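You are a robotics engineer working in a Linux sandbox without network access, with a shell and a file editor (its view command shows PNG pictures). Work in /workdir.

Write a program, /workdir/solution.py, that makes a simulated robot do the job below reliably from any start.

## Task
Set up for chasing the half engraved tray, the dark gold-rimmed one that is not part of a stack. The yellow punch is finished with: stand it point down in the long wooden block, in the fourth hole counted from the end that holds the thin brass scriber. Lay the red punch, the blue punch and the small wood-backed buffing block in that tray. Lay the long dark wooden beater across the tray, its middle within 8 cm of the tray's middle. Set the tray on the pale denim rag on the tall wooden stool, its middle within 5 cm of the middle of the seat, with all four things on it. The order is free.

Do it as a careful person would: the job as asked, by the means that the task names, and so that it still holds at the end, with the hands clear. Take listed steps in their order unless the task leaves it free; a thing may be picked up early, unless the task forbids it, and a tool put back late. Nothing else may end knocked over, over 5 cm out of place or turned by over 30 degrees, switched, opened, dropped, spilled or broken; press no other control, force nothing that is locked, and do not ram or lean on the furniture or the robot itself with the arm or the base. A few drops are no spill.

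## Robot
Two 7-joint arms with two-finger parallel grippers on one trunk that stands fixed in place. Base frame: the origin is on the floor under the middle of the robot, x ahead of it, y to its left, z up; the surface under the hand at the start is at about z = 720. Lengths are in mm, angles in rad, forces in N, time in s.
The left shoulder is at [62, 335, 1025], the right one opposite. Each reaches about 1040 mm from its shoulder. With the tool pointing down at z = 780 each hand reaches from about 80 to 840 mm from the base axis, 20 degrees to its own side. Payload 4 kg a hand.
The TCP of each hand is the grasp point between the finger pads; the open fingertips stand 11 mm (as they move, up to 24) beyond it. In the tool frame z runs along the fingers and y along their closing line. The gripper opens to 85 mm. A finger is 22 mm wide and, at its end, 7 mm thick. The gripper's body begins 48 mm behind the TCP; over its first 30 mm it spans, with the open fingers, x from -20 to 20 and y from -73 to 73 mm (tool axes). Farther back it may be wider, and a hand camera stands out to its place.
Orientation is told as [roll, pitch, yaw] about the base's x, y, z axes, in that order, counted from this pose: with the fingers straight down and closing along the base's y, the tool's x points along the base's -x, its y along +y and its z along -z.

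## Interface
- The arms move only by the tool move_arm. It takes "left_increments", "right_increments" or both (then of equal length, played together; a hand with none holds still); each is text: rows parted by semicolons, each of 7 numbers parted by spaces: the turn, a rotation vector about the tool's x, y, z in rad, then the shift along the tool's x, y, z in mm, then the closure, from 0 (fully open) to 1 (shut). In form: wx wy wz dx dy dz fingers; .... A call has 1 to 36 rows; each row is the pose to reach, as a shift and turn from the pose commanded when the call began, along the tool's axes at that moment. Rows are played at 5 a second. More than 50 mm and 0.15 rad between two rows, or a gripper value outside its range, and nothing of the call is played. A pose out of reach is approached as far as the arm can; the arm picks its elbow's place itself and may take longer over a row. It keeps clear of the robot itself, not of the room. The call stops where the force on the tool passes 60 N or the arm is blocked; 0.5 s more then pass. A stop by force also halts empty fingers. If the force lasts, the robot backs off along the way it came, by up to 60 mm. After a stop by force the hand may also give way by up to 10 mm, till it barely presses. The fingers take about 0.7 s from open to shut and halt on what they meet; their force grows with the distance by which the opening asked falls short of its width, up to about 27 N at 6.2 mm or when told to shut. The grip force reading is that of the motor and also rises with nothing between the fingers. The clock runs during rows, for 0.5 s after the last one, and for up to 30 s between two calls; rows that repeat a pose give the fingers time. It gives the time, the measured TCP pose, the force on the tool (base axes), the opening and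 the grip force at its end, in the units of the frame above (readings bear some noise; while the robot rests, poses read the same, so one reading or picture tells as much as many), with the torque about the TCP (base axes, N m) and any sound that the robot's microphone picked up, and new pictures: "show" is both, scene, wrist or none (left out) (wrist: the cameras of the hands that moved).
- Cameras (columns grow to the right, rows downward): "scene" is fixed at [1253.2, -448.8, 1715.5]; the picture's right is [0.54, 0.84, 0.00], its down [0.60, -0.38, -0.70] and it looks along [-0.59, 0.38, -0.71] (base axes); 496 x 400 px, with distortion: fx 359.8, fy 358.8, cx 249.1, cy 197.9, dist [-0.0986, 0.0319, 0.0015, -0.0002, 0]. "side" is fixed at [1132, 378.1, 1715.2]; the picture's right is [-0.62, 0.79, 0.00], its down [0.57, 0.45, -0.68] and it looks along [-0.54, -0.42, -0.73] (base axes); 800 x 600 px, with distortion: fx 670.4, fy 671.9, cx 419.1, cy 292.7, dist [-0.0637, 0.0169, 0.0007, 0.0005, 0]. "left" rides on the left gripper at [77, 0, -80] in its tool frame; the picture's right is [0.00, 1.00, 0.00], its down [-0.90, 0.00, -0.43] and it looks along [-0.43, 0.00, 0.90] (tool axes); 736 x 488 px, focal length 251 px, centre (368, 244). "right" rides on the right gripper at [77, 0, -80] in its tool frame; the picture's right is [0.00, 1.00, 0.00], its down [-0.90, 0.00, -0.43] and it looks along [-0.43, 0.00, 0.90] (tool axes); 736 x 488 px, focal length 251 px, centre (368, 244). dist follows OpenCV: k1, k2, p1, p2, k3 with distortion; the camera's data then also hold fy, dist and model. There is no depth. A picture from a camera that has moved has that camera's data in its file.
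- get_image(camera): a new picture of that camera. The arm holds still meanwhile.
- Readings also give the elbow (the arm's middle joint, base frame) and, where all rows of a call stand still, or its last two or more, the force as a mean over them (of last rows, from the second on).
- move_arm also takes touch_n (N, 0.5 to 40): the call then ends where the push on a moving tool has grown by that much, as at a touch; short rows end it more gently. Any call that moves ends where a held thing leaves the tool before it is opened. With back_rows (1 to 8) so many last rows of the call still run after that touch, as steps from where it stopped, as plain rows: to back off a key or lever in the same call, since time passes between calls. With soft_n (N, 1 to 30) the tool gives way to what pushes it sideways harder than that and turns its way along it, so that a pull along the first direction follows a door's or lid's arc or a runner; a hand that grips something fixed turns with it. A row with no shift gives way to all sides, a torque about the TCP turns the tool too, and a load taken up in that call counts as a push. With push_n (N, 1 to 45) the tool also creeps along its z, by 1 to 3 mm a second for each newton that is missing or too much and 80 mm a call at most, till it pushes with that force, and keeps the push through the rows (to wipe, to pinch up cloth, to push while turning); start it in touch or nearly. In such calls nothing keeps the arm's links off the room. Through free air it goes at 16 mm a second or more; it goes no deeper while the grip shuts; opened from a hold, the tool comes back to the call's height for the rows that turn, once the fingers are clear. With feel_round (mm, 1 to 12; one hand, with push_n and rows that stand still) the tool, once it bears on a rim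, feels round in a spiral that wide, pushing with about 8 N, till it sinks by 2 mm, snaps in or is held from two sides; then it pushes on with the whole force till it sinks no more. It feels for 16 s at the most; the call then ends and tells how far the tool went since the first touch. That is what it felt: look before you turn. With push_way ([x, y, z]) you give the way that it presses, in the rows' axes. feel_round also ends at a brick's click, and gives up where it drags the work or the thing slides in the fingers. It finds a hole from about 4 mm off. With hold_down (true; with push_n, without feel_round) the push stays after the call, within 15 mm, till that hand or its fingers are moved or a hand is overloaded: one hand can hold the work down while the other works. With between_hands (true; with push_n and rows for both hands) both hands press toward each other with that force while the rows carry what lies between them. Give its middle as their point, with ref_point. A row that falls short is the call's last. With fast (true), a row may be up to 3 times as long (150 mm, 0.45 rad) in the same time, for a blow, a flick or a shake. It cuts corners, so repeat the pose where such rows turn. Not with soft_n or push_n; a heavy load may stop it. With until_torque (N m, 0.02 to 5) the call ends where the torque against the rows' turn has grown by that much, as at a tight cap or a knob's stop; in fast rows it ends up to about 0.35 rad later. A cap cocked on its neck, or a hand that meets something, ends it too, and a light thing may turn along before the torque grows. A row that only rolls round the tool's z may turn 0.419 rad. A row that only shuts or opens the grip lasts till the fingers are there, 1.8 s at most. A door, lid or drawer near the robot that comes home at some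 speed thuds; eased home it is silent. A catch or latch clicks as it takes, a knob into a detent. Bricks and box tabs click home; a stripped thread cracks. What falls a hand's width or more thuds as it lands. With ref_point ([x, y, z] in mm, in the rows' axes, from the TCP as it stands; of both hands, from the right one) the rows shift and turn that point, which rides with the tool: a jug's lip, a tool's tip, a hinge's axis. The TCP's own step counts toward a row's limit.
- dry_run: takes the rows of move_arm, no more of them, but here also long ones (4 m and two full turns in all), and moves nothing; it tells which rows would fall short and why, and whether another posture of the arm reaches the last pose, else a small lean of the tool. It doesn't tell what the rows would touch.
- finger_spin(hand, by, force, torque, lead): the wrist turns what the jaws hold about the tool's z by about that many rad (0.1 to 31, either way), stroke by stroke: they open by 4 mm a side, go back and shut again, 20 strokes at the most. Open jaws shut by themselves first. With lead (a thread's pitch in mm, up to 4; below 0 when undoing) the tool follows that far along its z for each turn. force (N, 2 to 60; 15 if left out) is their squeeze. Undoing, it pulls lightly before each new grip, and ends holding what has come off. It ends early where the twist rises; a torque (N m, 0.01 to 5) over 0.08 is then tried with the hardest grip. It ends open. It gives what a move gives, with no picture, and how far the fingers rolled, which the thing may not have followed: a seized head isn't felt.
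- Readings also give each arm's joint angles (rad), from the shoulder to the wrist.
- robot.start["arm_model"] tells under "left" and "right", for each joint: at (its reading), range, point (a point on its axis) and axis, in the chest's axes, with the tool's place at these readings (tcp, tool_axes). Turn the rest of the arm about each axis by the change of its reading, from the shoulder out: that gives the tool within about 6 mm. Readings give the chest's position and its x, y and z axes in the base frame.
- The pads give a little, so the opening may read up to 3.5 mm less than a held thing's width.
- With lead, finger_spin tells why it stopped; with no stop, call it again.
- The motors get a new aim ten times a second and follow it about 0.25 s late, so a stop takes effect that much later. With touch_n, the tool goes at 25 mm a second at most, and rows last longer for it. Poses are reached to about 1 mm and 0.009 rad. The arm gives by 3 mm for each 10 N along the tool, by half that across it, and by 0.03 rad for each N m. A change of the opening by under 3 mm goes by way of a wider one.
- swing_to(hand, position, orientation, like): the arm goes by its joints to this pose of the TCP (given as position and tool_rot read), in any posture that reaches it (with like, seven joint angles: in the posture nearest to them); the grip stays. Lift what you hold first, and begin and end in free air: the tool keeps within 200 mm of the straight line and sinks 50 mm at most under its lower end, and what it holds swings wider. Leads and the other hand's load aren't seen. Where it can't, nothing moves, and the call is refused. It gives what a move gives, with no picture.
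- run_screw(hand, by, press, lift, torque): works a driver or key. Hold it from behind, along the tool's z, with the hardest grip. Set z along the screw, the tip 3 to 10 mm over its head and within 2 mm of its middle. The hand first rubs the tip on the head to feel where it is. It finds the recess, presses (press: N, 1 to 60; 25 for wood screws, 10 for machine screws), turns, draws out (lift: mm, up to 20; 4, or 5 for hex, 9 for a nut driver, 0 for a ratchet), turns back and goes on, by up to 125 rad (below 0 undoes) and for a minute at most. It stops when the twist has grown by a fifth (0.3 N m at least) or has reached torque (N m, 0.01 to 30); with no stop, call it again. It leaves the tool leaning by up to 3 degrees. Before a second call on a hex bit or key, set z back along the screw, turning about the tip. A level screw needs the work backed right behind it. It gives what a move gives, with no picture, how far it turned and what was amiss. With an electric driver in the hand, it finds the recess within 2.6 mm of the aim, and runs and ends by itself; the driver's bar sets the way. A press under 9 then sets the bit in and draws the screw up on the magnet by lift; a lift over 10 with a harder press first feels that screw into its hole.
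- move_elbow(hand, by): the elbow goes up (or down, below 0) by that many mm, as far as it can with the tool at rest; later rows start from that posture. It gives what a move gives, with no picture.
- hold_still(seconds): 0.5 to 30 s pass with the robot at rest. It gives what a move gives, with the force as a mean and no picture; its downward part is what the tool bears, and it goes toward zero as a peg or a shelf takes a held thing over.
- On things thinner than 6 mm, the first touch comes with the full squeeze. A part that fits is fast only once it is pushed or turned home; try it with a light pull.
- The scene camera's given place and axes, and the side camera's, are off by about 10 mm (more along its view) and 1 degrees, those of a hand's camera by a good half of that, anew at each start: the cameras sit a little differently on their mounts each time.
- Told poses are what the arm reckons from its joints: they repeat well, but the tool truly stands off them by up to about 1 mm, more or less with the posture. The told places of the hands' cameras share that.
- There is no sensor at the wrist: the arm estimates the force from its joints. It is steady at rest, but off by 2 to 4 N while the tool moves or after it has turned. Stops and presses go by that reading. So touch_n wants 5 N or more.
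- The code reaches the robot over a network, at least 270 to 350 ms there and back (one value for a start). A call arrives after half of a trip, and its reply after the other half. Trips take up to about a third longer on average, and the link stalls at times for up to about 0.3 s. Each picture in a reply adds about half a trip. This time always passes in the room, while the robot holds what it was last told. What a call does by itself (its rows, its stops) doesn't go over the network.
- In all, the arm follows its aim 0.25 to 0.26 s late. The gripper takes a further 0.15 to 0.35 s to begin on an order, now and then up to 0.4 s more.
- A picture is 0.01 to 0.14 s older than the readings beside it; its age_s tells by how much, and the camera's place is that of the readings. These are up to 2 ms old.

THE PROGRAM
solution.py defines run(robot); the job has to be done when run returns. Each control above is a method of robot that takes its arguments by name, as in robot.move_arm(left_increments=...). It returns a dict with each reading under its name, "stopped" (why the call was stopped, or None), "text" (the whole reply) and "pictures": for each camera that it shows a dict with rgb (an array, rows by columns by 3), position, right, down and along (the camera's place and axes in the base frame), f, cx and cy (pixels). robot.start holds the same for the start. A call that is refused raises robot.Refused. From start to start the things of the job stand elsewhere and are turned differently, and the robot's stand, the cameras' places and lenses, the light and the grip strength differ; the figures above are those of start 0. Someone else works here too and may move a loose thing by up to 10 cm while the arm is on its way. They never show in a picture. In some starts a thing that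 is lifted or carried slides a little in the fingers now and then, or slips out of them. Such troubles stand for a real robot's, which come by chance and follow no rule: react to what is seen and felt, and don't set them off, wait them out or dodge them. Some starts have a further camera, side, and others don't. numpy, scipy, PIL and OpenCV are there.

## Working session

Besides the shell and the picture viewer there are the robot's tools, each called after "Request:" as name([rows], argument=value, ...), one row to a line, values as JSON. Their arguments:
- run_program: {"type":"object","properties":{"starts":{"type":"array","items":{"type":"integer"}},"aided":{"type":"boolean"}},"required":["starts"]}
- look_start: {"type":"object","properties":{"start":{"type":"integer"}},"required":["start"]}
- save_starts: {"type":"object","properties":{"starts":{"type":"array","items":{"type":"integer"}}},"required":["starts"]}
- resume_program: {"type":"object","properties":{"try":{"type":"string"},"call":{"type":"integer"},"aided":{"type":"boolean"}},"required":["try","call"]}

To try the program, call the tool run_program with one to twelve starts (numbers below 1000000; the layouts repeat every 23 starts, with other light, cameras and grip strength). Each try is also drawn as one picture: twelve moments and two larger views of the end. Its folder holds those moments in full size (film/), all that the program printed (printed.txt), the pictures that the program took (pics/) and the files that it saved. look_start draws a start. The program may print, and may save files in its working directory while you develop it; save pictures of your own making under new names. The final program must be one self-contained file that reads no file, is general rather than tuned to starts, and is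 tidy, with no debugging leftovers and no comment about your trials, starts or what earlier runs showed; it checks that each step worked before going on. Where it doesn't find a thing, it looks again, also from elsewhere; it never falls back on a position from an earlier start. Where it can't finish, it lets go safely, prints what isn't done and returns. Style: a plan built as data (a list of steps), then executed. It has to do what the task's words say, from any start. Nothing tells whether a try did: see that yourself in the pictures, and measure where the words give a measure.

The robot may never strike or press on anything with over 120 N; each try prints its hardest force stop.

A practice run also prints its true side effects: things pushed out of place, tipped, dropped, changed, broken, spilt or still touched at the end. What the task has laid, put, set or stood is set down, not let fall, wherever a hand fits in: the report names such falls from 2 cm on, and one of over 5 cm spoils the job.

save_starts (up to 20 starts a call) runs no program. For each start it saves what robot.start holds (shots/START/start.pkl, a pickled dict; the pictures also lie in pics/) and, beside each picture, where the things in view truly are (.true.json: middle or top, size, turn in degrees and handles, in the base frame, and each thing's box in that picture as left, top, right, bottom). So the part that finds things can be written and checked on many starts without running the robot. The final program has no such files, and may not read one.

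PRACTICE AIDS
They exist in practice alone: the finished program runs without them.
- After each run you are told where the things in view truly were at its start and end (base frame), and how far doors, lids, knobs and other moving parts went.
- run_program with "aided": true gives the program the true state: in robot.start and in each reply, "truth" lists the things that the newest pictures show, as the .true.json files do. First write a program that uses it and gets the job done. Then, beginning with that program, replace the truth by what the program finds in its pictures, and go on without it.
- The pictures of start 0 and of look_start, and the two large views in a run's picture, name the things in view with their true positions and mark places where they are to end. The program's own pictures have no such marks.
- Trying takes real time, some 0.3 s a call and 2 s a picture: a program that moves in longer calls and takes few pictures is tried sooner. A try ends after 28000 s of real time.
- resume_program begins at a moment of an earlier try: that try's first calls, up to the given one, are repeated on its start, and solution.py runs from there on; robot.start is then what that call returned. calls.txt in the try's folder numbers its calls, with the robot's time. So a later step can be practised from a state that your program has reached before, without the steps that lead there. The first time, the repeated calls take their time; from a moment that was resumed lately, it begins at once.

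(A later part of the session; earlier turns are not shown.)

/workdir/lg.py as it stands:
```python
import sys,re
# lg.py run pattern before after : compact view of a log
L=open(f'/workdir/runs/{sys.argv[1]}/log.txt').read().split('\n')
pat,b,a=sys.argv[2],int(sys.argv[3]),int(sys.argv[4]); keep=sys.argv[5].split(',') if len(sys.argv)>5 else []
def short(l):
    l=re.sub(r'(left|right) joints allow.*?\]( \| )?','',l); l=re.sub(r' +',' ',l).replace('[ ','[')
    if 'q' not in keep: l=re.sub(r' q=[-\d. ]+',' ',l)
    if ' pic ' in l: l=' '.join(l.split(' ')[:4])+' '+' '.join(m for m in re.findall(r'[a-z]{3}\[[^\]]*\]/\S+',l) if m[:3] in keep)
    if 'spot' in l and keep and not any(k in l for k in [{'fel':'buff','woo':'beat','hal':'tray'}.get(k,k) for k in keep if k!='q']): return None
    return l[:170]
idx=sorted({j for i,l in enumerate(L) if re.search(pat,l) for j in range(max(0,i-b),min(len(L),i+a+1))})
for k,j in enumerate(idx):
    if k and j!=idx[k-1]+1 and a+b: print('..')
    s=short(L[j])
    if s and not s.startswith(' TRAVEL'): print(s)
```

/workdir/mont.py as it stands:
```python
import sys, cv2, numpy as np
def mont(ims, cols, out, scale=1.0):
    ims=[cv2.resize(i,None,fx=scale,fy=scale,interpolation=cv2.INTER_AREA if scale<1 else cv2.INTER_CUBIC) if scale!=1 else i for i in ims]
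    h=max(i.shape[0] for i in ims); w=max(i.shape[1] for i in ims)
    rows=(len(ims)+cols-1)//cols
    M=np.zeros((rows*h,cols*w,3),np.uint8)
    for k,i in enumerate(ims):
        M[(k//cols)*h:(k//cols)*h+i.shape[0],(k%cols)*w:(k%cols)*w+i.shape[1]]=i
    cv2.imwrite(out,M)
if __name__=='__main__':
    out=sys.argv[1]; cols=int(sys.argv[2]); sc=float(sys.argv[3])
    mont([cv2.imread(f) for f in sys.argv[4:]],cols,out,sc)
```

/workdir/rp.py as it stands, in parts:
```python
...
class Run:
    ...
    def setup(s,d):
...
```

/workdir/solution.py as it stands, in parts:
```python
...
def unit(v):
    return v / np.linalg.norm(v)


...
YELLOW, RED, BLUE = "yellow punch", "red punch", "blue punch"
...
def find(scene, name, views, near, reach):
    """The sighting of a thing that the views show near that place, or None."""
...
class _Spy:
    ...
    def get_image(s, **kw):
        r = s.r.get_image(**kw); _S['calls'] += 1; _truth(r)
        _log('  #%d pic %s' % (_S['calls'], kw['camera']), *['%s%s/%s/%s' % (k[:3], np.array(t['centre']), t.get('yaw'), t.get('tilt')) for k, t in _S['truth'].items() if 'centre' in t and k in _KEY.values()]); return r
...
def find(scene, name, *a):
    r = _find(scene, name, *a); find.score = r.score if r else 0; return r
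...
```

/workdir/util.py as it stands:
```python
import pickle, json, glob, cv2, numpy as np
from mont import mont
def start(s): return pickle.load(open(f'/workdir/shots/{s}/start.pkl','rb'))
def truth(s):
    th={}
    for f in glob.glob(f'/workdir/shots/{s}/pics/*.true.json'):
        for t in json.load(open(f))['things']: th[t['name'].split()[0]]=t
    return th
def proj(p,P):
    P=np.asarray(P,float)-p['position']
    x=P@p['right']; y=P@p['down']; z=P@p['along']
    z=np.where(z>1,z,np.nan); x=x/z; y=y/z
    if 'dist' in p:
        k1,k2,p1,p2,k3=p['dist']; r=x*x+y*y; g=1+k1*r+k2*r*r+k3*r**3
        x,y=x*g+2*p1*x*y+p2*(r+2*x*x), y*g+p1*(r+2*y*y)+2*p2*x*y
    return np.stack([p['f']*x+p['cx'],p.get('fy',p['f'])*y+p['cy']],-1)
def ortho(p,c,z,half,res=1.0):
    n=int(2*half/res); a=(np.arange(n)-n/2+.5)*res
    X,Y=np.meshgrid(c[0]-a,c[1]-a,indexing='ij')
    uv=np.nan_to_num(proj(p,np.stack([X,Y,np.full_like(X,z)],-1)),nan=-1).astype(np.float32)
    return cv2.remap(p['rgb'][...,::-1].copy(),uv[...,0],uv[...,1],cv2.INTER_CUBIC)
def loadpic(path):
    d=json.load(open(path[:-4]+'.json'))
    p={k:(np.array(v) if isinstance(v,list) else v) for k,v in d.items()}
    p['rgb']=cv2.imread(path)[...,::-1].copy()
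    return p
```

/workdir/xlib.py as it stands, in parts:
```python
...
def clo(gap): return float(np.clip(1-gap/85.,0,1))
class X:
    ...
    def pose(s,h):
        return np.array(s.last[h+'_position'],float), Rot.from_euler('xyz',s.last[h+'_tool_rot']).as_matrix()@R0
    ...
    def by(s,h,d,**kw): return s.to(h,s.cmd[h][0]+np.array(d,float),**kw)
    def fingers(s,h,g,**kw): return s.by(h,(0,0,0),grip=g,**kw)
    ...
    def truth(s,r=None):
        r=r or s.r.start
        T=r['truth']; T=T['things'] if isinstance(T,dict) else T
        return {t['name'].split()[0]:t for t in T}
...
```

Request:
run_program(starts=[16,19,22,101,102,103], aided=true)

```text
start 16: the program ran to its end; ended at 400 s after 139 calls; force stops 0; side effects: none; picture: runs/018_start16/film.png
truly, at the start (base frame, mm): yellow dot punch middle [502.0, -50.0, 737.0], turned -90.0 degrees; third hole from the left in the punch block top [530.0, 270.0, 728.0], turned -90.0 degrees; red scale punch middle [342.0, 170.0, 726.0], turned 0.0 degrees; half engraved tray middle [530.0, -50.0, 741.0], turned -90.0 degrees; blue ring punch middle [530.0, 310.0, 776.0], turned -90.0 degrees; felt buffing block middle [333.0, 307.0, 737.0], turned 132.0 degrees; wooden beater middle [525.0, -429.0, 735.0], turned -173.0 degrees; seat of the work stool top [945.0, 182.0, 1076.0], turned -90.0 degrees
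truly, at the end (base frame, mm): yellow dot punch middle [525.0, 265.0, 772.0], turned 135.0 degrees; third hole from the left in the punch block top [530.0, 270.0, 728.0], turned -90.0 degrees; red scale punch middle [935.0, 124.0, 1092.0], turned -5.0 degrees; half engraved tray middle [939.0, 170.0, 1096.0], turned -90.0 degrees; blue ring punch middle [933.0, 81.0, 1093.0], turned -95.0 degrees; felt buffing block middle [946.0, 243.0, 1103.0], turned -6.0 degrees; wooden beater middle [940.0, 170.0, 1130.0], turned 174.0 degrees; seat of the work stool top [945.0, 182.0, 1076.0], turned -90.0 degrees; knotted plastic bag middle [384.0, 545.0, 740.0]; plain tray middle [672.0, 587.0, 952.0], turned 36.0 degrees; plain tray middle [675.0, 594.0, 963.0], turned -72.0 degrees; plain tray middle [677.0, 600.0, 974.0], turned -162.0 degrees; plain tray middle [670.0, 585.0, 941.0], turned -90.0 degrees; plain tray middle [667.0, 583.0, 930.0], turned 36.0 degrees; green star punch middle [352.0, -570.0, 726.0], turned -90.0 degrees; plain tray middle [667.0, 580.0, 918.0], turned 72.0 degrees
Setback: the beater is no longer in the right hand.
Done.

start 19: the program ran to its end; ended at 410 s after 137 calls; force stops 0; side effects: none; picture: runs/018_start19/film.png
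truly, at the start (base frame, mm): yellow dot punch middle [502.0, -100.0, 737.0], turned -90.0 degrees; third hole from the left in the punch block top [530.0, 220.0, 728.0], turned -90.0 degrees; red scale punch middle [342.0, 120.0, 726.0], turned 0.0 degrees; half engraved tray middle [530.0, -100.0, 741.0], turned -90.0 degrees; blue ring punch middle [530.0, 260.0, 776.0], turned -90.0 degrees; felt buffing block middle [313.0, 234.0, 737.0], turned -140.0 degrees; wooden beater middle [723.0, -526.0, 735.0], turned -11.0 degrees; seat of the work stool top [945.0, 132.0, 1076.0], turned -90.0 degrees
truly, at the end (base frame, mm): yellow dot punch middle [532.0, 220.0, 776.0], turned 110.0 degrees; third hole from the left in the punch block top [530.0, 220.0, 728.0], turned -90.0 degrees; red scale punch middle [931.0, 82.0, 1092.0], turned -12.0 degrees; half engraved tray middle [940.0, 125.0, 1096.0], turned -91.0 degrees; blue ring punch middle [919.0, 40.0, 1093.0], turned 77.0 degrees; felt buffing block middle [952.0, 194.0, 1103.0], turned 169.0 degrees; wooden beater middle [932.0, 124.0, 1130.0], turned -11.0 degrees; seat of the work stool top [945.0, 132.0, 1076.0], turned -90.0 degrees; knotted plastic bag middle [384.0, 495.0, 740.0]; plain tray middle [672.0, 537.0, 952.0], turned 36.0 degrees; plain tray middle [677.0, 550.0, 974.0], turned -162.0 degrees; plain tray middle [675.0, 544.0, 963.0], turned -72.0 degrees; plain tray middle [670.0, 535.0, 941.0], turned -90.0 degrees; plain tray middle [667.0, 533.0, 930.0], turned 36.0 degrees; plain tray middle [667.0, 530.0, 918.0], turned 72.0 degrees; plain tray middle [666.0, 531.0, 907.0], turned 144.0 degrees
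Done.

start 22: the program ran to its end; ended at 401 s after 133 calls; force stops 0; side effects: none; picture: runs/018_start22/film.png
truly, at the start (base frame, mm): yellow dot punch middle [502.0, -50.0, 737.0], turned -90.0 degrees; third hole from the left in the punch block top [530.0, 270.0, 728.0], turned -90.0 degrees; red scale punch middle [342.0, 170.0, 726.0], turned 0.0 degrees; half engraved tray middle [530.0, -50.0, 741.0], turned -90.0 degrees; blue ring punch middle [530.0, 310.0, 776.0], turned -90.0 degrees; felt buffing block middle [324.0, 234.0, 737.0], turned 59.0 degrees; wooden beater middle [531.0, -409.0, 735.0], turned -154.0 degrees; seat of the work stool top [945.0, 182.0, 1076.0], turned -90.0 degrees
truly, at the end (base frame, mm): yellow dot punch middle [528.0, 272.0, 776.0], turned 111.0 degrees; third hole from the left in the punch block top [530.0, 270.0, 728.0], turned -90.0 degrees; red scale punch middle [933.0, 122.0, 1092.0], turned -5.0 degrees; half engraved tray middle [936.0, 170.0, 1096.0], turned -90.0 degrees; blue ring punch middle [930.0, 86.0, 1093.0], turned 84.0 degrees; felt buffing block middle [943.0, 242.0, 1103.0], turned -6.0 degrees; wooden beater middle [941.0, 171.0, 1130.0], turned 174.0 degrees; seat of the work stool top [945.0, 182.0, 1076.0], turned -90.0 degrees; knotted plastic bag middle [384.0, 545.0, 740.0]; plain tray middle [672.0, 587.0, 952.0], turned 36.0 degrees; plain tray middle [675.0, 594.0, 963.0], turned -72.0 degrees; plain tray middle [677.0, 600.0, 974.0], turned -162.0 degrees; plain tray middle [670.0, 585.0, 941.0], turned -90.0 degrees; plain tray middle [667.0, 583.0, 930.0], turned 36.0 degrees; plain tray middle [667.0, 580.0, 918.0], turned 72.0 degrees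; green star punch middle [352.0, -570.0, 726.0], turned -90.0 degrees
Done.

start 101: the program ran to its end; ended at 441 s after 146 calls; force stops 0; side effects: none; picture: runs/018_start101/film.png
truly, at the start (base frame, mm): yellow dot punch middle [452.0, 0.0, 737.0], turned -90.0 degrees; third hole from the left in the punch block top [480.0, 320.0, 728.0], turned -90.0 degrees; red scale punch middle [292.0, 220.0, 726.0], turned 0.0 degrees; half engraved tray middle [480.0, 0.0, 741.0], turned -90.0 degrees; blue ring punch middle [480.0, 360.0, 776.0], turned -90.0 degrees; felt buffing block middle [273.0, 379.0, 737.0], turned 10.0 degrees; wooden beater middle [719.0, -407.0, 735.0], turned 145.0 degrees; seat of the work stool top [895.0, 232.0, 1076.0], turned -90.0 degrees
truly, at the end (base frame, mm): yellow dot punch middle [475.0, 321.0, 774.0], turned 131.0 degrees; third hole from the left in the punch block top [480.0, 320.0, 728.0], turned -90.0 degrees; red scale punch middle [889.0, 177.0, 1093.0], turned 101.0 degrees; half engraved tray middle [881.0, 218.0, 1096.0], turned -79.0 degrees; blue ring punch middle [904.0, 134.0, 1093.0], turned 101.0 degrees; felt buffing block middle [868.0, 288.0, 1103.0], turned 11.0 degrees; wooden beater middle [887.0, 218.0, 1130.0], turned 11.0 degrees; seat of the work stool top [895.0, 232.0, 1076.0], turned -90.0 degrees; plain tray middle [622.0, 637.0, 952.0], turned 36.0 degrees; plain tray middle [625.0, 644.0, 963.0], turned -72.0 degrees; plain tray middle [620.0, 635.0, 941.0], turned -90.0 degrees; plain tray middle [627.0, 650.0, 974.0], turned -162.0 degrees; plain tray middle [617.0, 633.0, 930.0], turned 36.0 degrees; knotted plastic bag middle [334.0, 595.0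, 740.0]; plain tray middle [617.0, 630.0, 918.0], turned 72.0 degrees; plain tray middle [616.0, 631.0, 907.0], turned 144.0 degrees
truly, parts that move: cooler handle turns from 0 (shut) to 126 (open) degrees: -0 at the start, -0 to -0 on the way, -0 at the end
Setback: the fingers did not get the red punch.
Done.

start 102: the program ran to its end; ended at 570 s after 167 calls; force stops 0; side effects: none; picture: runs/018_start102/film.png
truly, at the start (base frame, mm): yellow dot punch middle [502.0, 0.0, 737.0], turned -90.0 degrees; third hole from the left in the punch block top [530.0, 320.0, 728.0], turned -90.0 degrees; red scale punch middle [342.0, 220.0, 726.0], turned 0.0 degrees; half engraved tray middle [530.0, 0.0, 741.0], turned -90.0 degrees; blue ring punch middle [530.0, 360.0, 776.0], turned -90.0 degrees; felt buffing block middle [402.0, 323.0, 737.0], turned 155.0 degrees; wooden beater middle [436.0, -389.0, 735.0], turned 7.0 degrees; seat of the work stool top [945.0, 232.0, 1076.0], turned -90.0 degrees
truly, at the end (base frame, mm): yellow dot punch middle [525.0, 316.0, 774.0], turned 100.0 degrees; third hole from the left in the punch block top [530.0, 320.0, 728.0], turned -90.0 degrees; red scale punch middle [929.0, 175.0, 1093.0], turned 79.0 degrees; half engraved tray middle [937.0, 216.0, 1096.0], turned -101.0 degrees; blue ring punch middle [923.0, 129.0, 1093.0], turned -100.0 degrees; felt buffing block middle [950.0, 288.0, 1103.0], turned -11.0 degrees; wooden beater middle [937.0, 217.0, 1130.0], turned 169.0 degrees; seat of the work stool top [945.0, 232.0, 1076.0], turned -90.0 degrees; green star punch middle [352.0, -520.0, 726.0], turned -90.0 degrees; knotted plastic bag middle [384.0, 595.0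, 740.0]; white line punch middle [527.0, 240.0, 776.0], turned -90.0 degrees; plain tray middle [672.0, 637.0, 952.0], turned 36.0 degrees; brass scriber middle [530.0, 211.0, 786.0], turned -90.0 degrees; plain tray middle [675.0, 644.0, 963.0], turned -72.0 degrees; plain tray middle [670.0, 635.0, 941.0], turned -90.0 degrees; plain tray middle [677.0, 650.0, 974.0], turned -162.0 degrees
Setback: the red punch is no longer in the left hand.
Setback: the red punch is no longer in the left hand.
Setback: the beater is not where it was seen before.
Setback: the beater is no longer in the right hand.
Done.

start 103: the program ran to its end; ended at 409 s after 133 calls; force stops 0; side effects: none; picture: runs/018_start103/film.png
truly, at the start (base frame, mm): yellow dot punch middle [452.0, -50.0, 737.0], turned -90.0 degrees; third hole from the left in the punch block top [480.0, 270.0, 728.0], turned -90.0 degrees; red scale punch middle [292.0, 170.0, 726.0], turned 0.0 degrees; half engraved tray middle [480.0, -50.0, 741.0], turned -90.0 degrees; blue ring punch middle [480.0, 310.0, 776.0], turned -90.0 degrees; felt buffing block middle [364.0, 232.0, 737.0], turned -55.0 degrees; wooden beater middle [715.0, -360.0, 735.0], turned 15.0 degrees; seat of the work stool top [895.0, 182.0, 1076.0], turned -90.0 degrees
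truly, at the end (base frame, mm): yellow dot punch middle [477.0, 271.0, 776.0], turned 124.0 degrees; third hole from the left in the punch block top [480.0, 270.0, 728.0], turned -90.0 degrees; red scale punch middle [894.0, 133.0, 1092.0], turned -4.0 degrees; half engraved tray middle [897.0, 176.0, 1096.0], turned -89.0 degrees; blue ring punch middle [889.0, 89.0, 1093.0], turned 86.0 degrees; felt buffing block middle [900.0, 247.0, 1103.0], turned -4.0 degrees; wooden beater middle [899.0, 177.0, 1130.0], turned -5.0 degrees; seat of the work stool top [895.0, 182.0, 1076.0], turned -90.0 degrees; plain tray middle [622.0, 587.0, 952.0], turned 36.0 degrees; plain tray middle [625.0, 594.0, 963.0], turned -72.0 degrees; plain tray middle [627.0, 600.0, 974.0], turned -162.0 degrees; plain tray middle [620.0, 585.0, 941.0], turned -90.0 degrees; plain tray middle [617.0, 583.0, 930.0], turned 36.0 degrees; plain tray middle [617.0, 580.0, 918.0], turned 72.0 degrees; plain tray middle [616.0, 581.0, 907.0], turned 144.0 degrees; knotted plastic bag middle [334.0, 545.0, 740.0]
Done.
```

```bash
cd /workdir; for r in runs/01[678]_*; do echo -n "$r "; awk '/INSERT True/{f=1} f' $r/log.txt | grep -o -E "yel\[[^]]*\]/[^ ]*" | sed -E 's/ +/ /g' | uniq | head -4 | tr '\n' ' '; grep -E "INSERT True" $r/log.txt | tail -1; done; python lg.py 018_start16 "INSERT" 12 6 yel | cut -c1-130
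```

```text
runs/016_start1 yel[528. 317. 776.]/30.0/4   INSERT True [-0.1  0.1 -1.1]
runs/016_start13 yel[477. 318. 776.]/30.0/4   INSERT True [ 0.3  0.  -1. ]
runs/016_start17 yel[502. 0. 737.]/-90.0/90 yel[528. 319. 887.]/30.0/0 yel[528. 319. 887.]/30.0/1 yel[529. 282. 887.]/29.0/0   INSERT True [ 0.  -0.3 -0.9]
runs/016_start20 yel[483. 317. 776.]/30.0/4   INSERT True [ 0.2  0.  -2.2]
runs/017_start11 yel[478. 273. 776.]/126.0/6   INSERT True [ 0.2 -0.2 -0.3]
runs/017_start16 yel[525. 267. 774.]/134.0/17   INSERT True [ 0.4 -2.8 -0.9]
runs/017_start18 yel[528. 321. 776.]/126.0/2   INSERT True [ 0.4 -0.  -2.4]
runs/017_start21 yel[528. 222. 776.]/109.0/5   INSERT True [ 0.3 -2.3 -3.3]
runs/018_start101 yel[475. 321. 774.]/131.0/18   INSERT True [-0.1  0.2 -3.7]
runs/018_start102 yel[525. 316. 774.]/100.0/18   INSERT True [ 0.7  0.3 -1.5]
runs/018_start103 yel[477. 271. 776.]/124.0/4   INSERT True [ 0.4 -0.1 -3. ]
runs/018_start16 yel[525. 265. 772.]/135.0/22   INSERT True [-0.1  0.4 -3.7]
runs/018_start19 yel[532. 220. 776.]/110.0/3   INSERT True [ 2.9  0.3 -1.6]
runs/018_start22 yel[528. 272. 776.]/111.0/3   INSERT True [ 0.6  0.2 -1.8]
 #43 move t=135 r n=16 p=[513.8 260.2 901.7] F=[2.3 0.4 -2.6] gap=12.3 gf=28 
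 #44 pic right yel[532. 272. 890.]/125.0/0
 #45 move t=141 l n=19 p=[535.5 285. 1006.5] F=[1.2 -1.5 -0.4] gap=85.1 gf=0 
 #46 pic left yel[532. 272. 890.]/125.0/0
 AIM [530.4 271.1 776. ] -145
 #47 move t=144 r n=1 p=[513.9 260. 905.6] F=[1.8 1.6 -4.6] gap=12.3 gf=29 
 #48 move t=146 r n=6 p=[513.8 259.4 837.9] F=[3.1 0.8 -3. ] gap=12.3 gf=28 
 #49 move t=151 r n=21 touch p=[513.3 259.6 787.7] F=[-1.1 -0.7 4. ] gap=12.3 gf=28 
 INSERT True [-0.1 0.4 -3.7]
 #50 move t=152 r n=1 p=[513.5 259.5 784.6] F=[0.2 0. -1. ] gap=36.7 gf=0 
 #51 move t=155 r n=10 p=[472.2 231.5 886.1] F=[0.4 -0.3 -1.7] gap=36.7 gf=0 
 #52 move t=161 r n=23 p=[347.6 -430.1 1101.4] F=[0.1 0. 1.3] gap=36.7 gf=0 
 #53 move t=164 l n=11 p=[445.8 335.7 941.9] F=[4.5 -0.4 0.5] gap=85.1 gf=0 
```

View /workdir/runs/018_start101/film.png

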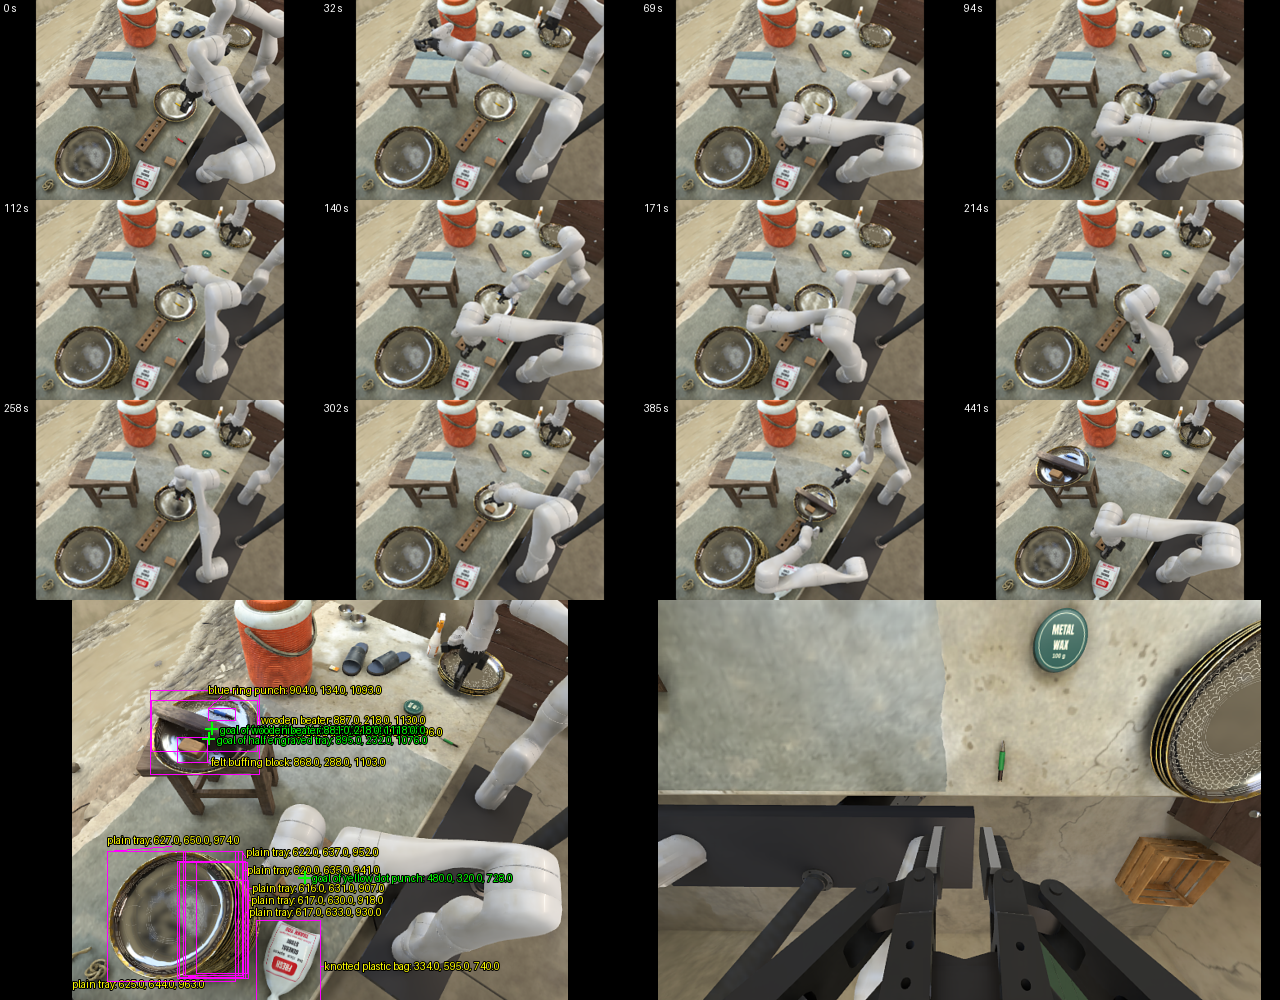

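```bash
cd /workdir; cat xlib.py; cat e9.py; sed -n 1,3p runs/018_start16/calls.txt; sed -n 47,52p runs/018_start16/calls.txt | cut -c1-200
```

```text
import numpy as np, cv2, pickle
from scipy.spatial.transform import Rotation as Rot
np.set_printoptions(precision=2,suppress=True,linewidth=160)
R0=np.diag([-1.,1.,-1.])
def V(*a): return np.array(a,float)
def unit(v): return np.asarray(v,float)/np.linalg.norm(v)
def rv(v): return Rot.from_rotvec(v).as_matrix()
def logr(R): return Rot.from_matrix(R).as_rotvec()
def tool(az,tilt,cam_top=True):
    """tool leaning by tilt (deg) so that it points toward azimuth az (deg)"""
    a,t=np.radians(az),np.radians(tilt)
    h=V(np.cos(a),np.sin(a),0); z=h*np.sin(t)-V(0,0,1)*np.cos(t); x=h*np.cos(t)+V(0,0,1)*np.sin(t)
    if not cam_top: x=-x
    return np.column_stack([x,np.cross(z,x),z])
def clo(gap): return float(np.clip(1-gap/85.,0,1))
class X:
    def __init__(s,robot):
        s.r=robot; s.last=robot.start; s.grip={'left':0.,'right':0.}
        s.cmd={h:s.pose(h) for h in s.grip}
        s.st0=robot.start if 'arm_model' in robot.start else None
    def pose(s,h):
        return np.array(s.last[h+'_position'],float), Rot.from_euler('xyz',s.last[h+'_tool_rot']).as_matrix()@R0
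    def rep(s,h,tag=''):
        l=s.last; p,R=s.pose(h); cp,cR=s.cmd[h]
        print(f"{tag:10s} t={l['clock']:.1f} {h[0]} p={p} dp={p-cp} dr={logr(R@cR.T)*1000} F={l[h+'_wrist_force']} T={l[h+'_torque']} gap={l[h+'_finger_gap']} gf={l[h+'_finger_force']} q={np.array(l[h+'_joint angles'])} el={l[h+'_elbow']} stop={l['stopped']}")
    def go(s,tg,step=40,rstep=0.13,grip=None,hold=0,tag='',**kw):
        """tg: {hand:[(p,R),...]}"""
        n=len(next(iter(tg.values()))); paths={h:[] for h in tg}; cur={h:s.cmd[h] for h in tg}
        for i in range(n):
            k=1
            for h in tg:
                p,R=tg[h][i]; k=max(k,int(np.ceil(max(np.linalg.norm(p-cur[h][0])/step,np.linalg.norm(logr(cur[h][1].T@R))/rstep))))
            for h in tg:
                p,R=tg[h][i]; p0,Ra=cur[h]; w=logr(Ra.T@R)
                paths[h]+=[(p0+(p-p0)*j/k,Ra@rv(w*j/k)) for j in range(1,k+1)]; cur[h]=(np.array(p,float),R)
        for h in tg:
            paths[h]+=[paths[h][-1]]*hold
            if grip is not None: s.grip[h]=grip
        N=len(paths[h]); show=kw.pop('show',None)
        for a in range(0,N,36):
            args=dict(kw)
            if show and a+36>=N: args['show']=show
            for h in tg:
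                p0,Ra=s.cmd[h]
                args[h+'_increments']=';'.join(' '.join(f'{v:.5f}' for v in [*logr(Ra.T@R),*(Ra.T@(p-p0)),s.grip[h]]) for p,R in paths[h][a:a+36])
            s.last=s.r.move_arm(**args)
            for h in tg:
                s.cmd[h]=paths[h][a:a+36][-1]; s.rep(h,tag)
            extra=[l for l in s.last['text'].split('\n') if not l.startswith(('clock','left_','right_','chest')) and 'joints allow' not in l]
            if extra: print('    >>',extra)
            if s.last['stopped'] or 'out of reach' in s.last['text']:
                for h in tg: s.cmd[h]=s.pose(h)
                return False
        return True
    def to(s,h,p,R=None,**kw): return s.go({h:[(np.array(p,float),s.cmd[h][1] if R is None else R)]},**kw)
    def by(s,h,d,**kw): return s.to(h,s.cmd[h][0]+np.array(d,float),**kw)
    def fingers(s,h,g,**kw): return s.by(h,(0,0,0),grip=g,**kw)
    def swing(s,h,p,R,like=None):
        kw={} if like is None else dict(like=list(map(float,like)))
        s.last=s.r.swing_to(hand=h,position=list(map(float,p)),orientation=list(map(float,Rot.from_matrix(R@R0.T).as_euler('xyz'))),**kw)
        s.cmd[h]=(np.array(p,float),R); s.rep(h,'swing')
    def still(s,h,t=1.0,tag='still'):
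        s.last=s.r.hold_still(seconds=t); s.rep(h,tag)
    def pic(s,c):
        r=s.r.get_image(camera=c); return r['pictures'][c]
    def truth(s,r=None):
        r=r or s.r.start
        T=r['truth']; T=T['things'] if isinstance(T,dict) else T
        return {t['name'].split()[0]:t for t in T}
def rod(a,t):
    K=np.array([[0,-a[2],a[1]],[a[2],0,-a[0]],[-a[1],a[0],0]]); return np.eye(3)+np.sin(t)*K+(1-np.cos(t))*K@K
class Kin:
    def __init__(s,st,h):
        m=st['arm_model'][h]; A=np.array(st['chest axes']).T; o=np.array(st['chest position'])
        s.q0=np.array(m['at']); s.lim=np.array(m['range']); s.pt=np.array(m['point'])@A.T+o; s.ax=np.array([unit(A@a) for a in m['axis']])
        s.tcp=A@m['tcp']+o; s.R=Rot.from_matrix(A@np.array(m['tool_axes']).T).as_matrix()
    def fk(s,q):
        R=np.eye(3); t=np.zeros(3); P=[];W=[]
        for p,a,d in zip(s.pt,s.ax,q-s.q0):
            P.append(R@p+t); W.append(R@a); Q=rod(a,d); t=t+R@(p-Q@p); R=R@Q
        return R@s.tcp+t,R@s.R,np.array(P),np.array(W)
    def ik(s,p,R,q,it=60,m=0.03):
        q=np.array(q,float)
        for i in range(it):
            c,Rc,P,W=s.fk(q); e=np.r_[(p-c)/300,logr(R@Rc.T)]
            if np.linalg.norm(e)<1e-3: break
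            J=np.vstack([np.cross(W,c-P).T/300,W.T])
            for _ in range(3):
                d=J.T@np.linalg.solve(J@J.T+2e-3*np.eye(6),e)
                bad=((q<=s.lim[:,0]+m+1e-6)&(d<0))|((q>=s.lim[:,1]-m-1e-6)&(d>0))
                if not bad.any(): break
                J=J*~bad
            q=np.clip(q+d*min(1,0.4/max(1e-9,np.abs(d).max())),s.lim[:,0]+m,s.lim[:,1]-m)
        return q,np.linalg.norm(e)
def best_q(K,p,R,pref=V(0.2,0.7,0,1.7,0,0.8,0)):
    out=[]
    for q5 in (-1.2,0,1.2):
      for q7 in (-2,0,2):
        s=pref.copy(); s[4]=q5; s[6]=q7
        q,e=K.ik(p,R,s,m=0.1)
        if e<2e-3: out.append((np.sum(((q-pref)*V(.5,.5,1.5,0,.6,.3,.3))**2)+(3 if q[5]<-0.2 else 0),q))
    return min(out,key=lambda a:a[0])[1] if out else None
def rim(C,az,elev,r,z,cam,skew=0):
    """tool pinching the wall at azimuth az; r,z: place of the TCP; cam=+1: camera counter-clockwise"""
    a,e=np.radians(az),np.radians(elev); o=V(np.cos(a),np.sin(a),0); t=V(-o[1],o[0],0)
    zt=-o*np.cos(e)-V(0,0,1)*np.sin(e); xt=cam*t; R=np.column_stack([xt,np.cross(zt,xt),zt])
    n=V(0,0,1)*np.cos(e)-o*np.sin(e)
    return V(C[0],C[1],z)+r*o, rv(n*np.radians(skew))@R
def run(robot):
    x=X(robot); x.grip['left']=1.0; h='left'
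    p0,R=x.pose(h)
    def hold(n,t=2):
        for i in range(n):
            x.last=robot.hold_still(seconds=t); l=x.last
            print('     hold t=%.1f gap=%.1f gf=%.1f F=%s T=%s'%(l['clock'],l['left_finger_gap'],l['left_finger_force'],l['left_wrist_force'],l['left_torque']))
    def trial(name,p,R,first=False):
        print('=====',name)
        if not first:
            x.to(h,p,R,step=3,grip=clo(22),tag='in'); x.fingers(h,1.0,tag='shut')
        for k in range(3):
            if not x.by(h,(0,0,30),step=5,tag='up'): return False
            if x.last['left_finger_gap']>14: break
        hold(3)
        robot.get_image(camera='scene')
        x.to(h,p+V(0,0,1),step=5,tag='down'); x.fingers(h,clo(22),tag='open')
        return True
    trial('base',p0,R,True) and trial('deeper5',p0+5*R[:,2],R) and trial('deeper10',p0+10*R[:,2],R)
1 4.0 s move_arm
2 4.3 s get_image
3 8.4 s move_arm
47 143.6 s move_arm
48 145.6 s move_arm
49 150.7 s move_arm
50 152.1 s move_arm
51 155.0 s move_arm
52 160.6 s move_arm
```

```bash
cd /workdir; cat > ex.py <<'E'
def run(robot):
    x=X(robot); h='right'; x.grip[h]=1.0; x.rep=lambda *a:None
    def t(tag):
        y=x.truth(robot.get_image(camera=h)).get('yellow'); p,R=x.pose(h)
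        print(tag,y and (y['centre'],y['tilt']),p,x.last[h+'_wrist_force'],x.last[h+'_finger_gap']); return y['tilt'] if y else 0
    t('held')
    trial(x,h,t)
E
cat > tr.py <<'E'
def trial(x,h,t):
    x.fingers(h,clo(37)); t('open')
    x.by(h,-52*x.cmd[h][1][:,2],step=10); t('out')
E
sed '/^def rod/,$d' xlib.py > xl.py; cat xl.py ex.py tr.py > solution.py
```

```text
(no output)
```

Request:
resume_program(try="018_start16", call=49, aided=true)

```text
start 16: the program ran to its end; ended at 157 s after 5 calls; force stops 0; side effects: none; picture: runs/019_start16/film.png
truly, at the start (base frame, mm): yellow dot punch middle [502.0, -50.0, 737.0], turned -90.0 degrees; third hole from the left in the punch block top [530.0, 270.0, 728.0], turned -90.0 degrees; red scale punch middle [342.0, 170.0, 726.0], turned 0.0 degrees; half engraved tray middle [530.0, -50.0, 741.0], turned -90.0 degrees; blue ring punch middle [530.0, 310.0, 776.0], turned -90.0 degrees; felt buffing block middle [333.0, 307.0, 737.0], turned 132.0 degrees; wooden beater middle [525.0, -429.0, 735.0], turned -173.0 degrees; seat of the work stool top [945.0, 182.0, 1076.0], turned -90.0 degrees
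truly, at the end (base frame, mm): yellow dot punch middle [525.0, 265.0, 772.0], turned 132.0 degrees; third hole from the left in the punch block top [530.0, 270.0, 728.0], turned -90.0 degrees; red scale punch middle [342.0, 170.0, 726.0], turned 0.0 degrees; half engraved tray middle [530.0, -50.0, 741.0], turned -90.0 degrees; blue ring punch middle [525.0, -139.0, 737.0], turned -95.0 degrees; felt buffing block middle [333.0, 307.0, 737.0], turned 132.0 degrees; wooden beater middle [525.0, -429.0, 735.0], turned -173.0 degrees; seat of the work stool top [945.0, 182.0, 1076.0], turned -90.0 degrees; white line punch middle [527.0, 190.0, 776.0], turned -90.0 degrees; punch block middle [530.0, 250.0, 741.0], turned -90.0 degrees; brass scriber middle [530.0, 161.0, 786.0], turned -90.0 degrees; knotted plastic bag middle [384.0, 545.0, 740.0]; plain tray middle [667.0, 583.0, 930.0], turned 36.0 degrees; plain tray middle [672.0, 587.0, 952.0], turned 36.0 degrees; plain tray middle [670.0, 585.0, 941.0], turned -90.0 degrees; plain tray middle [667.0, 580.0, 918.0], turned 72.0 degrees
held ([531.0, 272.0, 776.0], 0) [513.4 259.7 787.7] [-1.1, -0.7, 4.0] 12.3
open ([525.0, 265.0, 772.0], 22) [513.5 259.6 784.7] [-0.8, -0.5, -0.1] 36.7
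out ([525.0, 265.0, 772.0], 22) [472.2 231.3 799.9] [0.8, 0.4, -0.6] 36.7
```

```bash
cd /workdir; cat > tr.py <<'E'
def trial(x,h,t):
    p0,R=x.pose(h)
    for d in ((0,0),(-1.5,-2),(1.5,-2),(-3,1),(-3,-4),(1,1),(0,0)):
        x.to(h,p0+V(*d,4),step=5); x.to(h,p0+V(*d,0.3),step=2); t('held %s'%(d,))
        x.fingers(h,clo(37))
        if t('   open')>12: return
        x.fingers(h,1.0)
E
cat xl.py ex.py tr.py > solution.py
```

```text
(no output)
```

Request:
resume_program(try="018_start16", call=49, aided=true)

```text
start 16: the program ran to its end; ended at 156 s after 6 calls; force stops 0; side effects: none; picture: runs/020_start16/film.png
truly, at the start (base frame, mm): yellow dot punch middle [502.0, -50.0, 737.0], turned -90.0 degrees; third hole from the left in the punch block top [530.0, 270.0, 728.0], turned -90.0 degrees; red scale punch middle [342.0, 170.0, 726.0], turned 0.0 degrees; half engraved tray middle [530.0, -50.0, 741.0], turned -90.0 degrees; blue ring punch middle [530.0, 310.0, 776.0], turned -90.0 degrees; felt buffing block middle [333.0, 307.0, 737.0], turned 132.0 degrees; wooden beater middle [525.0, -429.0, 735.0], turned -173.0 degrees; seat of the work stool top [945.0, 182.0, 1076.0], turned -90.0 degrees
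truly, at the end (base frame, mm): yellow dot punch middle [525.0, 265.0, 772.0], turned 133.0 degrees; third hole from the left in the punch block top [530.0, 270.0, 728.0], turned -90.0 degrees; red scale punch middle [342.0, 170.0, 726.0], turned 0.0 degrees; half engraved tray middle [530.0, -50.0, 741.0], turned -90.0 degrees; blue ring punch middle [525.0, -139.0, 737.0], turned -95.0 degrees; felt buffing block middle [333.0, 307.0, 737.0], turned 132.0 degrees; wooden beater middle [525.0, -429.0, 735.0], turned -173.0 degrees; seat of the work stool top [945.0, 182.0, 1076.0], turned -90.0 degrees; punch block middle [530.0, 250.0, 741.0], turned -90.0 degrees; white line punch middle [527.0, 190.0, 776.0], turned -90.0 degrees; brass scriber middle [530.0, 161.0, 786.0], turned -90.0 degrees; knotted plastic bag middle [384.0, 545.0, 740.0]; plain tray middle [667.0, 583.0, 930.0], turned 36.0 degrees; plain tray middle [672.0, 587.0, 952.0], turned 36.0 degrees; plain tray middle [670.0, 585.0, 941.0], turned -90.0 degrees; plain tray middle [667.0, 580.0, 918.0], turned 72.0 degrees
held ([531.0, 272.0, 776.0], 0) [513.4 259.7 787.7] [-1.1, -0.7, 4.0] 12.3
held (0, 0) ([531.0, 272.0, 776.0], 0) [513.5 259.7 787.7] [-0.7, -1.4, 2.4] 12.3
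   open ([525.0, 265.0, 772.0], 22) [513.5 259.7 785.5] [-0.1, -0.4, -1.1] 36.7
```

```bash
cd /workdir; cat > tr.py <<'E'
def trial(x,h,t):
    p0,R=x.pose(h); z=3.5
    for k in range(2):
        x.to(h,p0+V(0,0,6),step=5); x.to(h,p0+V(0,0,z),step=2); t('held')
        x.fingers(h,clo(37))
        if t('   open')>12: break
        x.fingers(h,1.0)
    # set it straight again, without lifting it out
    for k in range(3):
        x.fingers(h,1.0); t('shut')
        x.to(h,p0+V(0,0,8),step=3); t('lifted'); x.to(h,p0+V(0,0,z),step=2)
        x.fingers(h,clo(37)); t('   open')
E
cat xl.py ex.py tr.py > solution.py
```

```text
(no output)
```

Request:
resume_program(try="018_start16", call=49, aided=true)

```text
start 16: the program ran to its end; ended at 186 s after 34 calls; force stops 0; side effects: none; picture: runs/021_start16/film.png
truly, at the start (base frame, mm): yellow dot punch middle [502.0, -50.0, 737.0], turned -90.0 degrees; third hole from the left in the punch block top [530.0, 270.0, 728.0], turned -90.0 degrees; red scale punch middle [342.0, 170.0, 726.0], turned 0.0 degrees; half engraved tray middle [530.0, -50.0, 741.0], turned -90.0 degrees; blue ring punch middle [530.0, 310.0, 776.0], turned -90.0 degrees; felt buffing block middle [333.0, 307.0, 737.0], turned 132.0 degrees; wooden beater middle [525.0, -429.0, 735.0], turned -173.0 degrees; seat of the work stool top [945.0, 182.0, 1076.0], turned -90.0 degrees
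truly, at the end (base frame, mm): yellow dot punch middle [533.0, 272.0, 776.0], turned 125.0 degrees; third hole from the left in the punch block top [530.0, 270.0, 728.0], turned -90.0 degrees; red scale punch middle [342.0, 170.0, 726.0], turned 0.0 degrees; half engraved tray middle [530.0, -50.0, 741.0], turned -90.0 degrees; blue ring punch middle [525.0, -139.0, 737.0], turned -95.0 degrees; felt buffing block middle [333.0, 307.0, 737.0], turned 132.0 degrees; wooden beater middle [525.0, -429.0, 735.0], turned -173.0 degrees; seat of the work stool top [945.0, 182.0, 1076.0], turned -90.0 degrees; punch block middle [530.0, 250.0, 741.0], turned -90.0 degrees; white line punch middle [527.0, 190.0, 776.0], turned -90.0 degrees; brass scriber middle [530.0, 161.0, 786.0], turned -89.0 degrees; knotted plastic bag middle [384.0, 545.0, 740.0]; plain tray middle [667.0, 583.0, 930.0], turned 36.0 degrees; plain tray middle [672.0, 587.0, 952.0], turned 36.0 degrees; plain tray middle [670.0, 585.0, 941.0], turned -90.0 degrees; plain tray middle [667.0, 580.0, 918.0], turned 72.0 degrees
held ([531.0, 272.0, 776.0], 0) [513.4 259.7 787.7] [-1.1, -0.7, 4.0] 12.3
held ([531.0, 271.0, 776.0], 0) [513.2 259.5 788.4] [-0.8, -0.5, 0.1] 12.3
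   open ([532.0, 272.0, 776.0], 2) [513.2 259.5 788.6] [-0.5, -0.4, 0.2] 36.7
held ([532.0, 272.0, 776.0], 2) [513.3 259.1 788.4] [-0.5, -0.8, 0.3] 12.3
   open ([532.0, 272.0, 776.0], 2) [513.4 259.1 788.8] [-0.4, -1.1, 0.0] 37.5
shut ([532.0, 272.0, 776.0], 2) [513.4 259.  788.5] [-0.2, -0.8, 0.5] 12.3
lifted ([533.0, 272.0, 780.0], 2) [513.4 258.8 792.8] [-0.2, -1.0, -0.8] 12.3
   open ([532.0, 272.0, 776.0], 2) [513.5 259.1 789. ] [-0.2, -1.3, 1.1] 36.4
shut ([532.0, 272.0, 776.0], 3) [513.3 259.1 788.7] [-0.7, -1.3, 1.2] 12.3
lifted ([533.0, 272.0, 780.0], 3) [513.4 258.9 793.4] [-1.0, -1.0, -0.7] 12.3
   open ([532.0, 272.0, 776.0], 3) [513.2 259.1 788.5] [-0.8, -0.8, 2.1] 36.4
shut ([532.0, 272.0, 776.0], 3) [513.1 259.2 788.6] [-1.0, -0.4, 2.3] 12.3
lifted ([533.0, 272.0, 780.0], 3) [513.4 259.2 793.5] [0.0, 0.0, -0.5] 12.3
   open ([533.0, 272.0, 776.0], 3) [512.8 259.1 788.5] [0.8, 0.7, 1.8] 36.4
```

```bash
cd /workdir; for s in 101 102; do python lg.py 018_start$s "INSERT" 2 1 yel | cut -c1-130; done; cat > t28.py <<'E'
from rp import *
for r in sorted(glob.glob('runs/01[678]_*')):
    R=Run(r[5:]); out=[]
    for d in R.spots:
        if d['name']==YELLOW and len(d['views'])==1:
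            t=R.vrec[d['views'][0]]['truth'].get('yellow')
            if t and 765<t['centre'][2]<780:
                sc,vs=R.setup(d); f=find(sc,YELLOW,vs,d['near'],d['reach'])
                out.append('%d:%.0f(%.2f)'%(t['tilt'],np.degrees(np.arccos(-f.pose[2,0])),f.score) if f else '-')
    print(r[5:],*out)
E
python t28.py
cat > tr.py <<'E'
def trial(x,h,t):
    p0,R=x.pose(h); z=5.0
    for d in ((-3,-3.6),(0,-3.6),(-3,0),(0.3,0.3),(-1.5,-1.8),(-3.4,-1.8),(0.5,-1.8),(-1.5,0.4),(-1.5,-4),(-3,-3.6),(0,0)):
        x.to(h,p0+V(*d,z+3),step=5); x.to(h,p0+V(*d,z),step=2); t('held %s'%(d,))
        x.fingers(h,clo(37))
        if t('   open')>12: return
        x.fingers(h,1.0); z-=0.8
        z=5.0-0*z
        x.by(h,(0,0,0)); p0=p0+V(0,0,x.cmd[h][0][2]-p0[2]-4.0)
E
cat xl.py ex.py tr.py > solution.py
```

```text
 #52 move t=166 r n=6 p=[463.7 306.6 837.2] F=[-0.5 -2.2 1.9] gap=12.5 gf=30 
 #53 move t=171 r n=21 touch p=[463.2 306.6 787.7] F=[-2.5 -0.3 3.3] gap=12.5 gf=30 
 INSERT True [-0.1 0.2 -3.7]
 #54 move t=172 r n=1 p=[463. 306.2 785.7] F=[-1.5 0.6 0. ] gap=36.8 gf=0 
 #48 move t=140 r n=6 p=[508.6 313.8 837.6] F=[-0.7 0.2 -2. ] gap=12.4 gf=24 
 #49 move t=145 r n=21 touch p=[509.3 314.5 789.9] F=[-0.1 -0.7 4. ] gap=12.4 gf=24 
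 INSERT True [0.7 0.3 -1.5]
 #50 move t=147 r n=1 p=[509.3 314.5 789.7] F=[0.8 0.3 -0.9] gap=36.7 gf=0 
016_start1 4:8(0.85) 4:5(0.99) 4:8(0.86) 4:8(0.86)
016_start13 4:8(0.83) 4:9(0.85) 4:8(0.88) 4:8(0.88)
016_start17 16:11(0.90) 16:10(1.00) 16:11(0.91) 16:11(0.91)
016_start20 4:8(0.84) 4:7(0.86) 4:7(0.86)
017_start11 6:4(0.92) 6:5(0.92) 6:5(0.92)
017_start16 17:16(0.59) 17:21(0.80) 17:15(0.60) 17:15(0.60) 17:15(0.60) 17:15(0.60)
017_start18 2:8(0.85) 2:9(0.83) 2:9(0.83)
017_start21 5:10(0.79) 5:12(0.73) 5:10(0.82) 5:10(0.82)
018_start101 18:14(0.61) 18:10(1.05) 18:19(0.88) 18:14(0.63) 18:14(0.63)
018_start102 18:15(0.62) 18:16(0.64) 18:16(0.64)
018_start103 4:8(0.85) 4:7(1.00) 4:8(0.84) 4:8(0.84)
018_start16 22:18(0.55) 22:18(0.56) 22:18(0.56)
018_start19 3:3(0.87) 3:3(0.89) 3:3(0.89)
018_start22 3:10(0.83) 3:9(0.80) 3:9(0.80)
```

Request:
resume_program(try="018_start16", call=49, aided=true)

```text
start 16: the program ran to its end; ended at 157 s after 6 calls; force stops 0; side effects: none; picture: runs/022_start16/film.png
truly, at the start (base frame, mm): yellow dot punch middle [502.0, -50.0, 737.0], turned -90.0 degrees; third hole from the left in the punch block top [530.0, 270.0, 728.0], turned -90.0 degrees; red scale punch middle [342.0, 170.0, 726.0], turned 0.0 degrees; half engraved tray middle [530.0, -50.0, 741.0], turned -90.0 degrees; blue ring punch middle [530.0, 310.0, 776.0], turned -90.0 degrees; felt buffing block middle [333.0, 307.0, 737.0], turned 132.0 degrees; wooden beater middle [525.0, -429.0, 735.0], turned -173.0 degrees; seat of the work stool top [945.0, 182.0, 1076.0], turned -90.0 degrees
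truly, at the end (base frame, mm): yellow dot punch middle [535.0, 270.0, 774.0], turned 127.0 degrees; third hole from the left in the punch block top [530.0, 270.0, 728.0], turned -90.0 degrees; red scale punch middle [342.0, 170.0, 726.0], turned 0.0 degrees; half engraved tray middle [530.0, -50.0, 741.0], turned -90.0 degrees; blue ring punch middle [525.0, -139.0, 737.0], turned -95.0 degrees; felt buffing block middle [333.0, 307.0, 737.0], turned 132.0 degrees; wooden beater middle [525.0, -429.0, 735.0], turned -173.0 degrees; seat of the work stool top [945.0, 182.0, 1076.0], turned -90.0 degrees; punch block middle [530.0, 250.0, 741.0], turned -90.0 degrees; white line punch middle [527.0, 190.0, 776.0], turned -90.0 degrees; brass scriber middle [530.0, 161.0, 786.0], turned -90.0 degrees; knotted plastic bag middle [384.0, 545.0, 740.0]; plain tray middle [667.0, 583.0, 930.0], turned 36.0 degrees; plain tray middle [672.0, 587.0, 952.0], turned 36.0 degrees; plain tray middle [670.0, 585.0, 941.0], turned -90.0 degrees; plain tray middle [667.0, 580.0, 918.0], turned 72.0 degrees
held ([531.0, 272.0, 776.0], 0) [513.4 259.7 787.7] [-1.1, -0.7, 4.0] 12.3
held (-3, -3.6) ([528.0, 268.0, 778.0], 0) [510.4 256.  790.1] [-0.6, -0.3, -0.3] 12.3
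   open ([535.0, 270.0, 774.0], 16) [510.4 256.  790.1] [-0.7, -0.4, 0.2] 36.7
```

```bash
cd /workdir; cat > tr.py <<'E'
def trial(x,h,t):
    hole=V(530,270,728); up=V(0,0,1); d=unit(V(-1,-1,0)); n=np.cross(up,d); res=[]
    x.by(h,(0,0,3.3),step=2)
    for off,lean in ((3,2.5),):
      for a,b in ((0,0),(-2.5,0),(2.5,0),(0,2.3),(0,-2.3),(-1.8,1.8),(1.8,-1.8),(-1.8,-1.8),(1.8,1.8),(-3.2,0),(3.2,0),(-1.2,0),(1.2,0)):
        y=x.truth(x.r.get_image(camera=h))['yellow']; c=V(*y['centre']); p,R=x.pose(h); x.cmd[h]=(p,R)
        u=-unit(R[:,2]*V(1,1,0)); s=np.sign((c-hole)@u) or 1
        Q=rv(np.cross(up,u)*s*np.radians(y['tilt'])); Q2=rv(n*np.radians(lean))
        mouth=hole+34*up+(off+a)*d+b*n; c2=mouth+Q2@V(0,0,14.3); D=Q2@Q.T
        x.by(h,(0,0,2),step=2); x.to(h,c2+D@(p-c)+2*up,D@R,step=2,rstep=0.04); x.by(h,(0,0,-2),step=2)
        y=x.truth(x.r.get_image(camera=h))['yellow']; F=x.last[h+'_wrist_force']
        x.fingers(h,clo(37)); y2=x.truth(x.r.get_image(camera=h))['yellow']
        print((a,b),V(*y['centre'])-hole,y['tilt'],F,'->',V(*y2['centre'])-hole,y2['tilt'])
        x.fingers(h,1.0)
E
cat xl.py ex.py tr.py > solution.py
```

```text
(no output)
```

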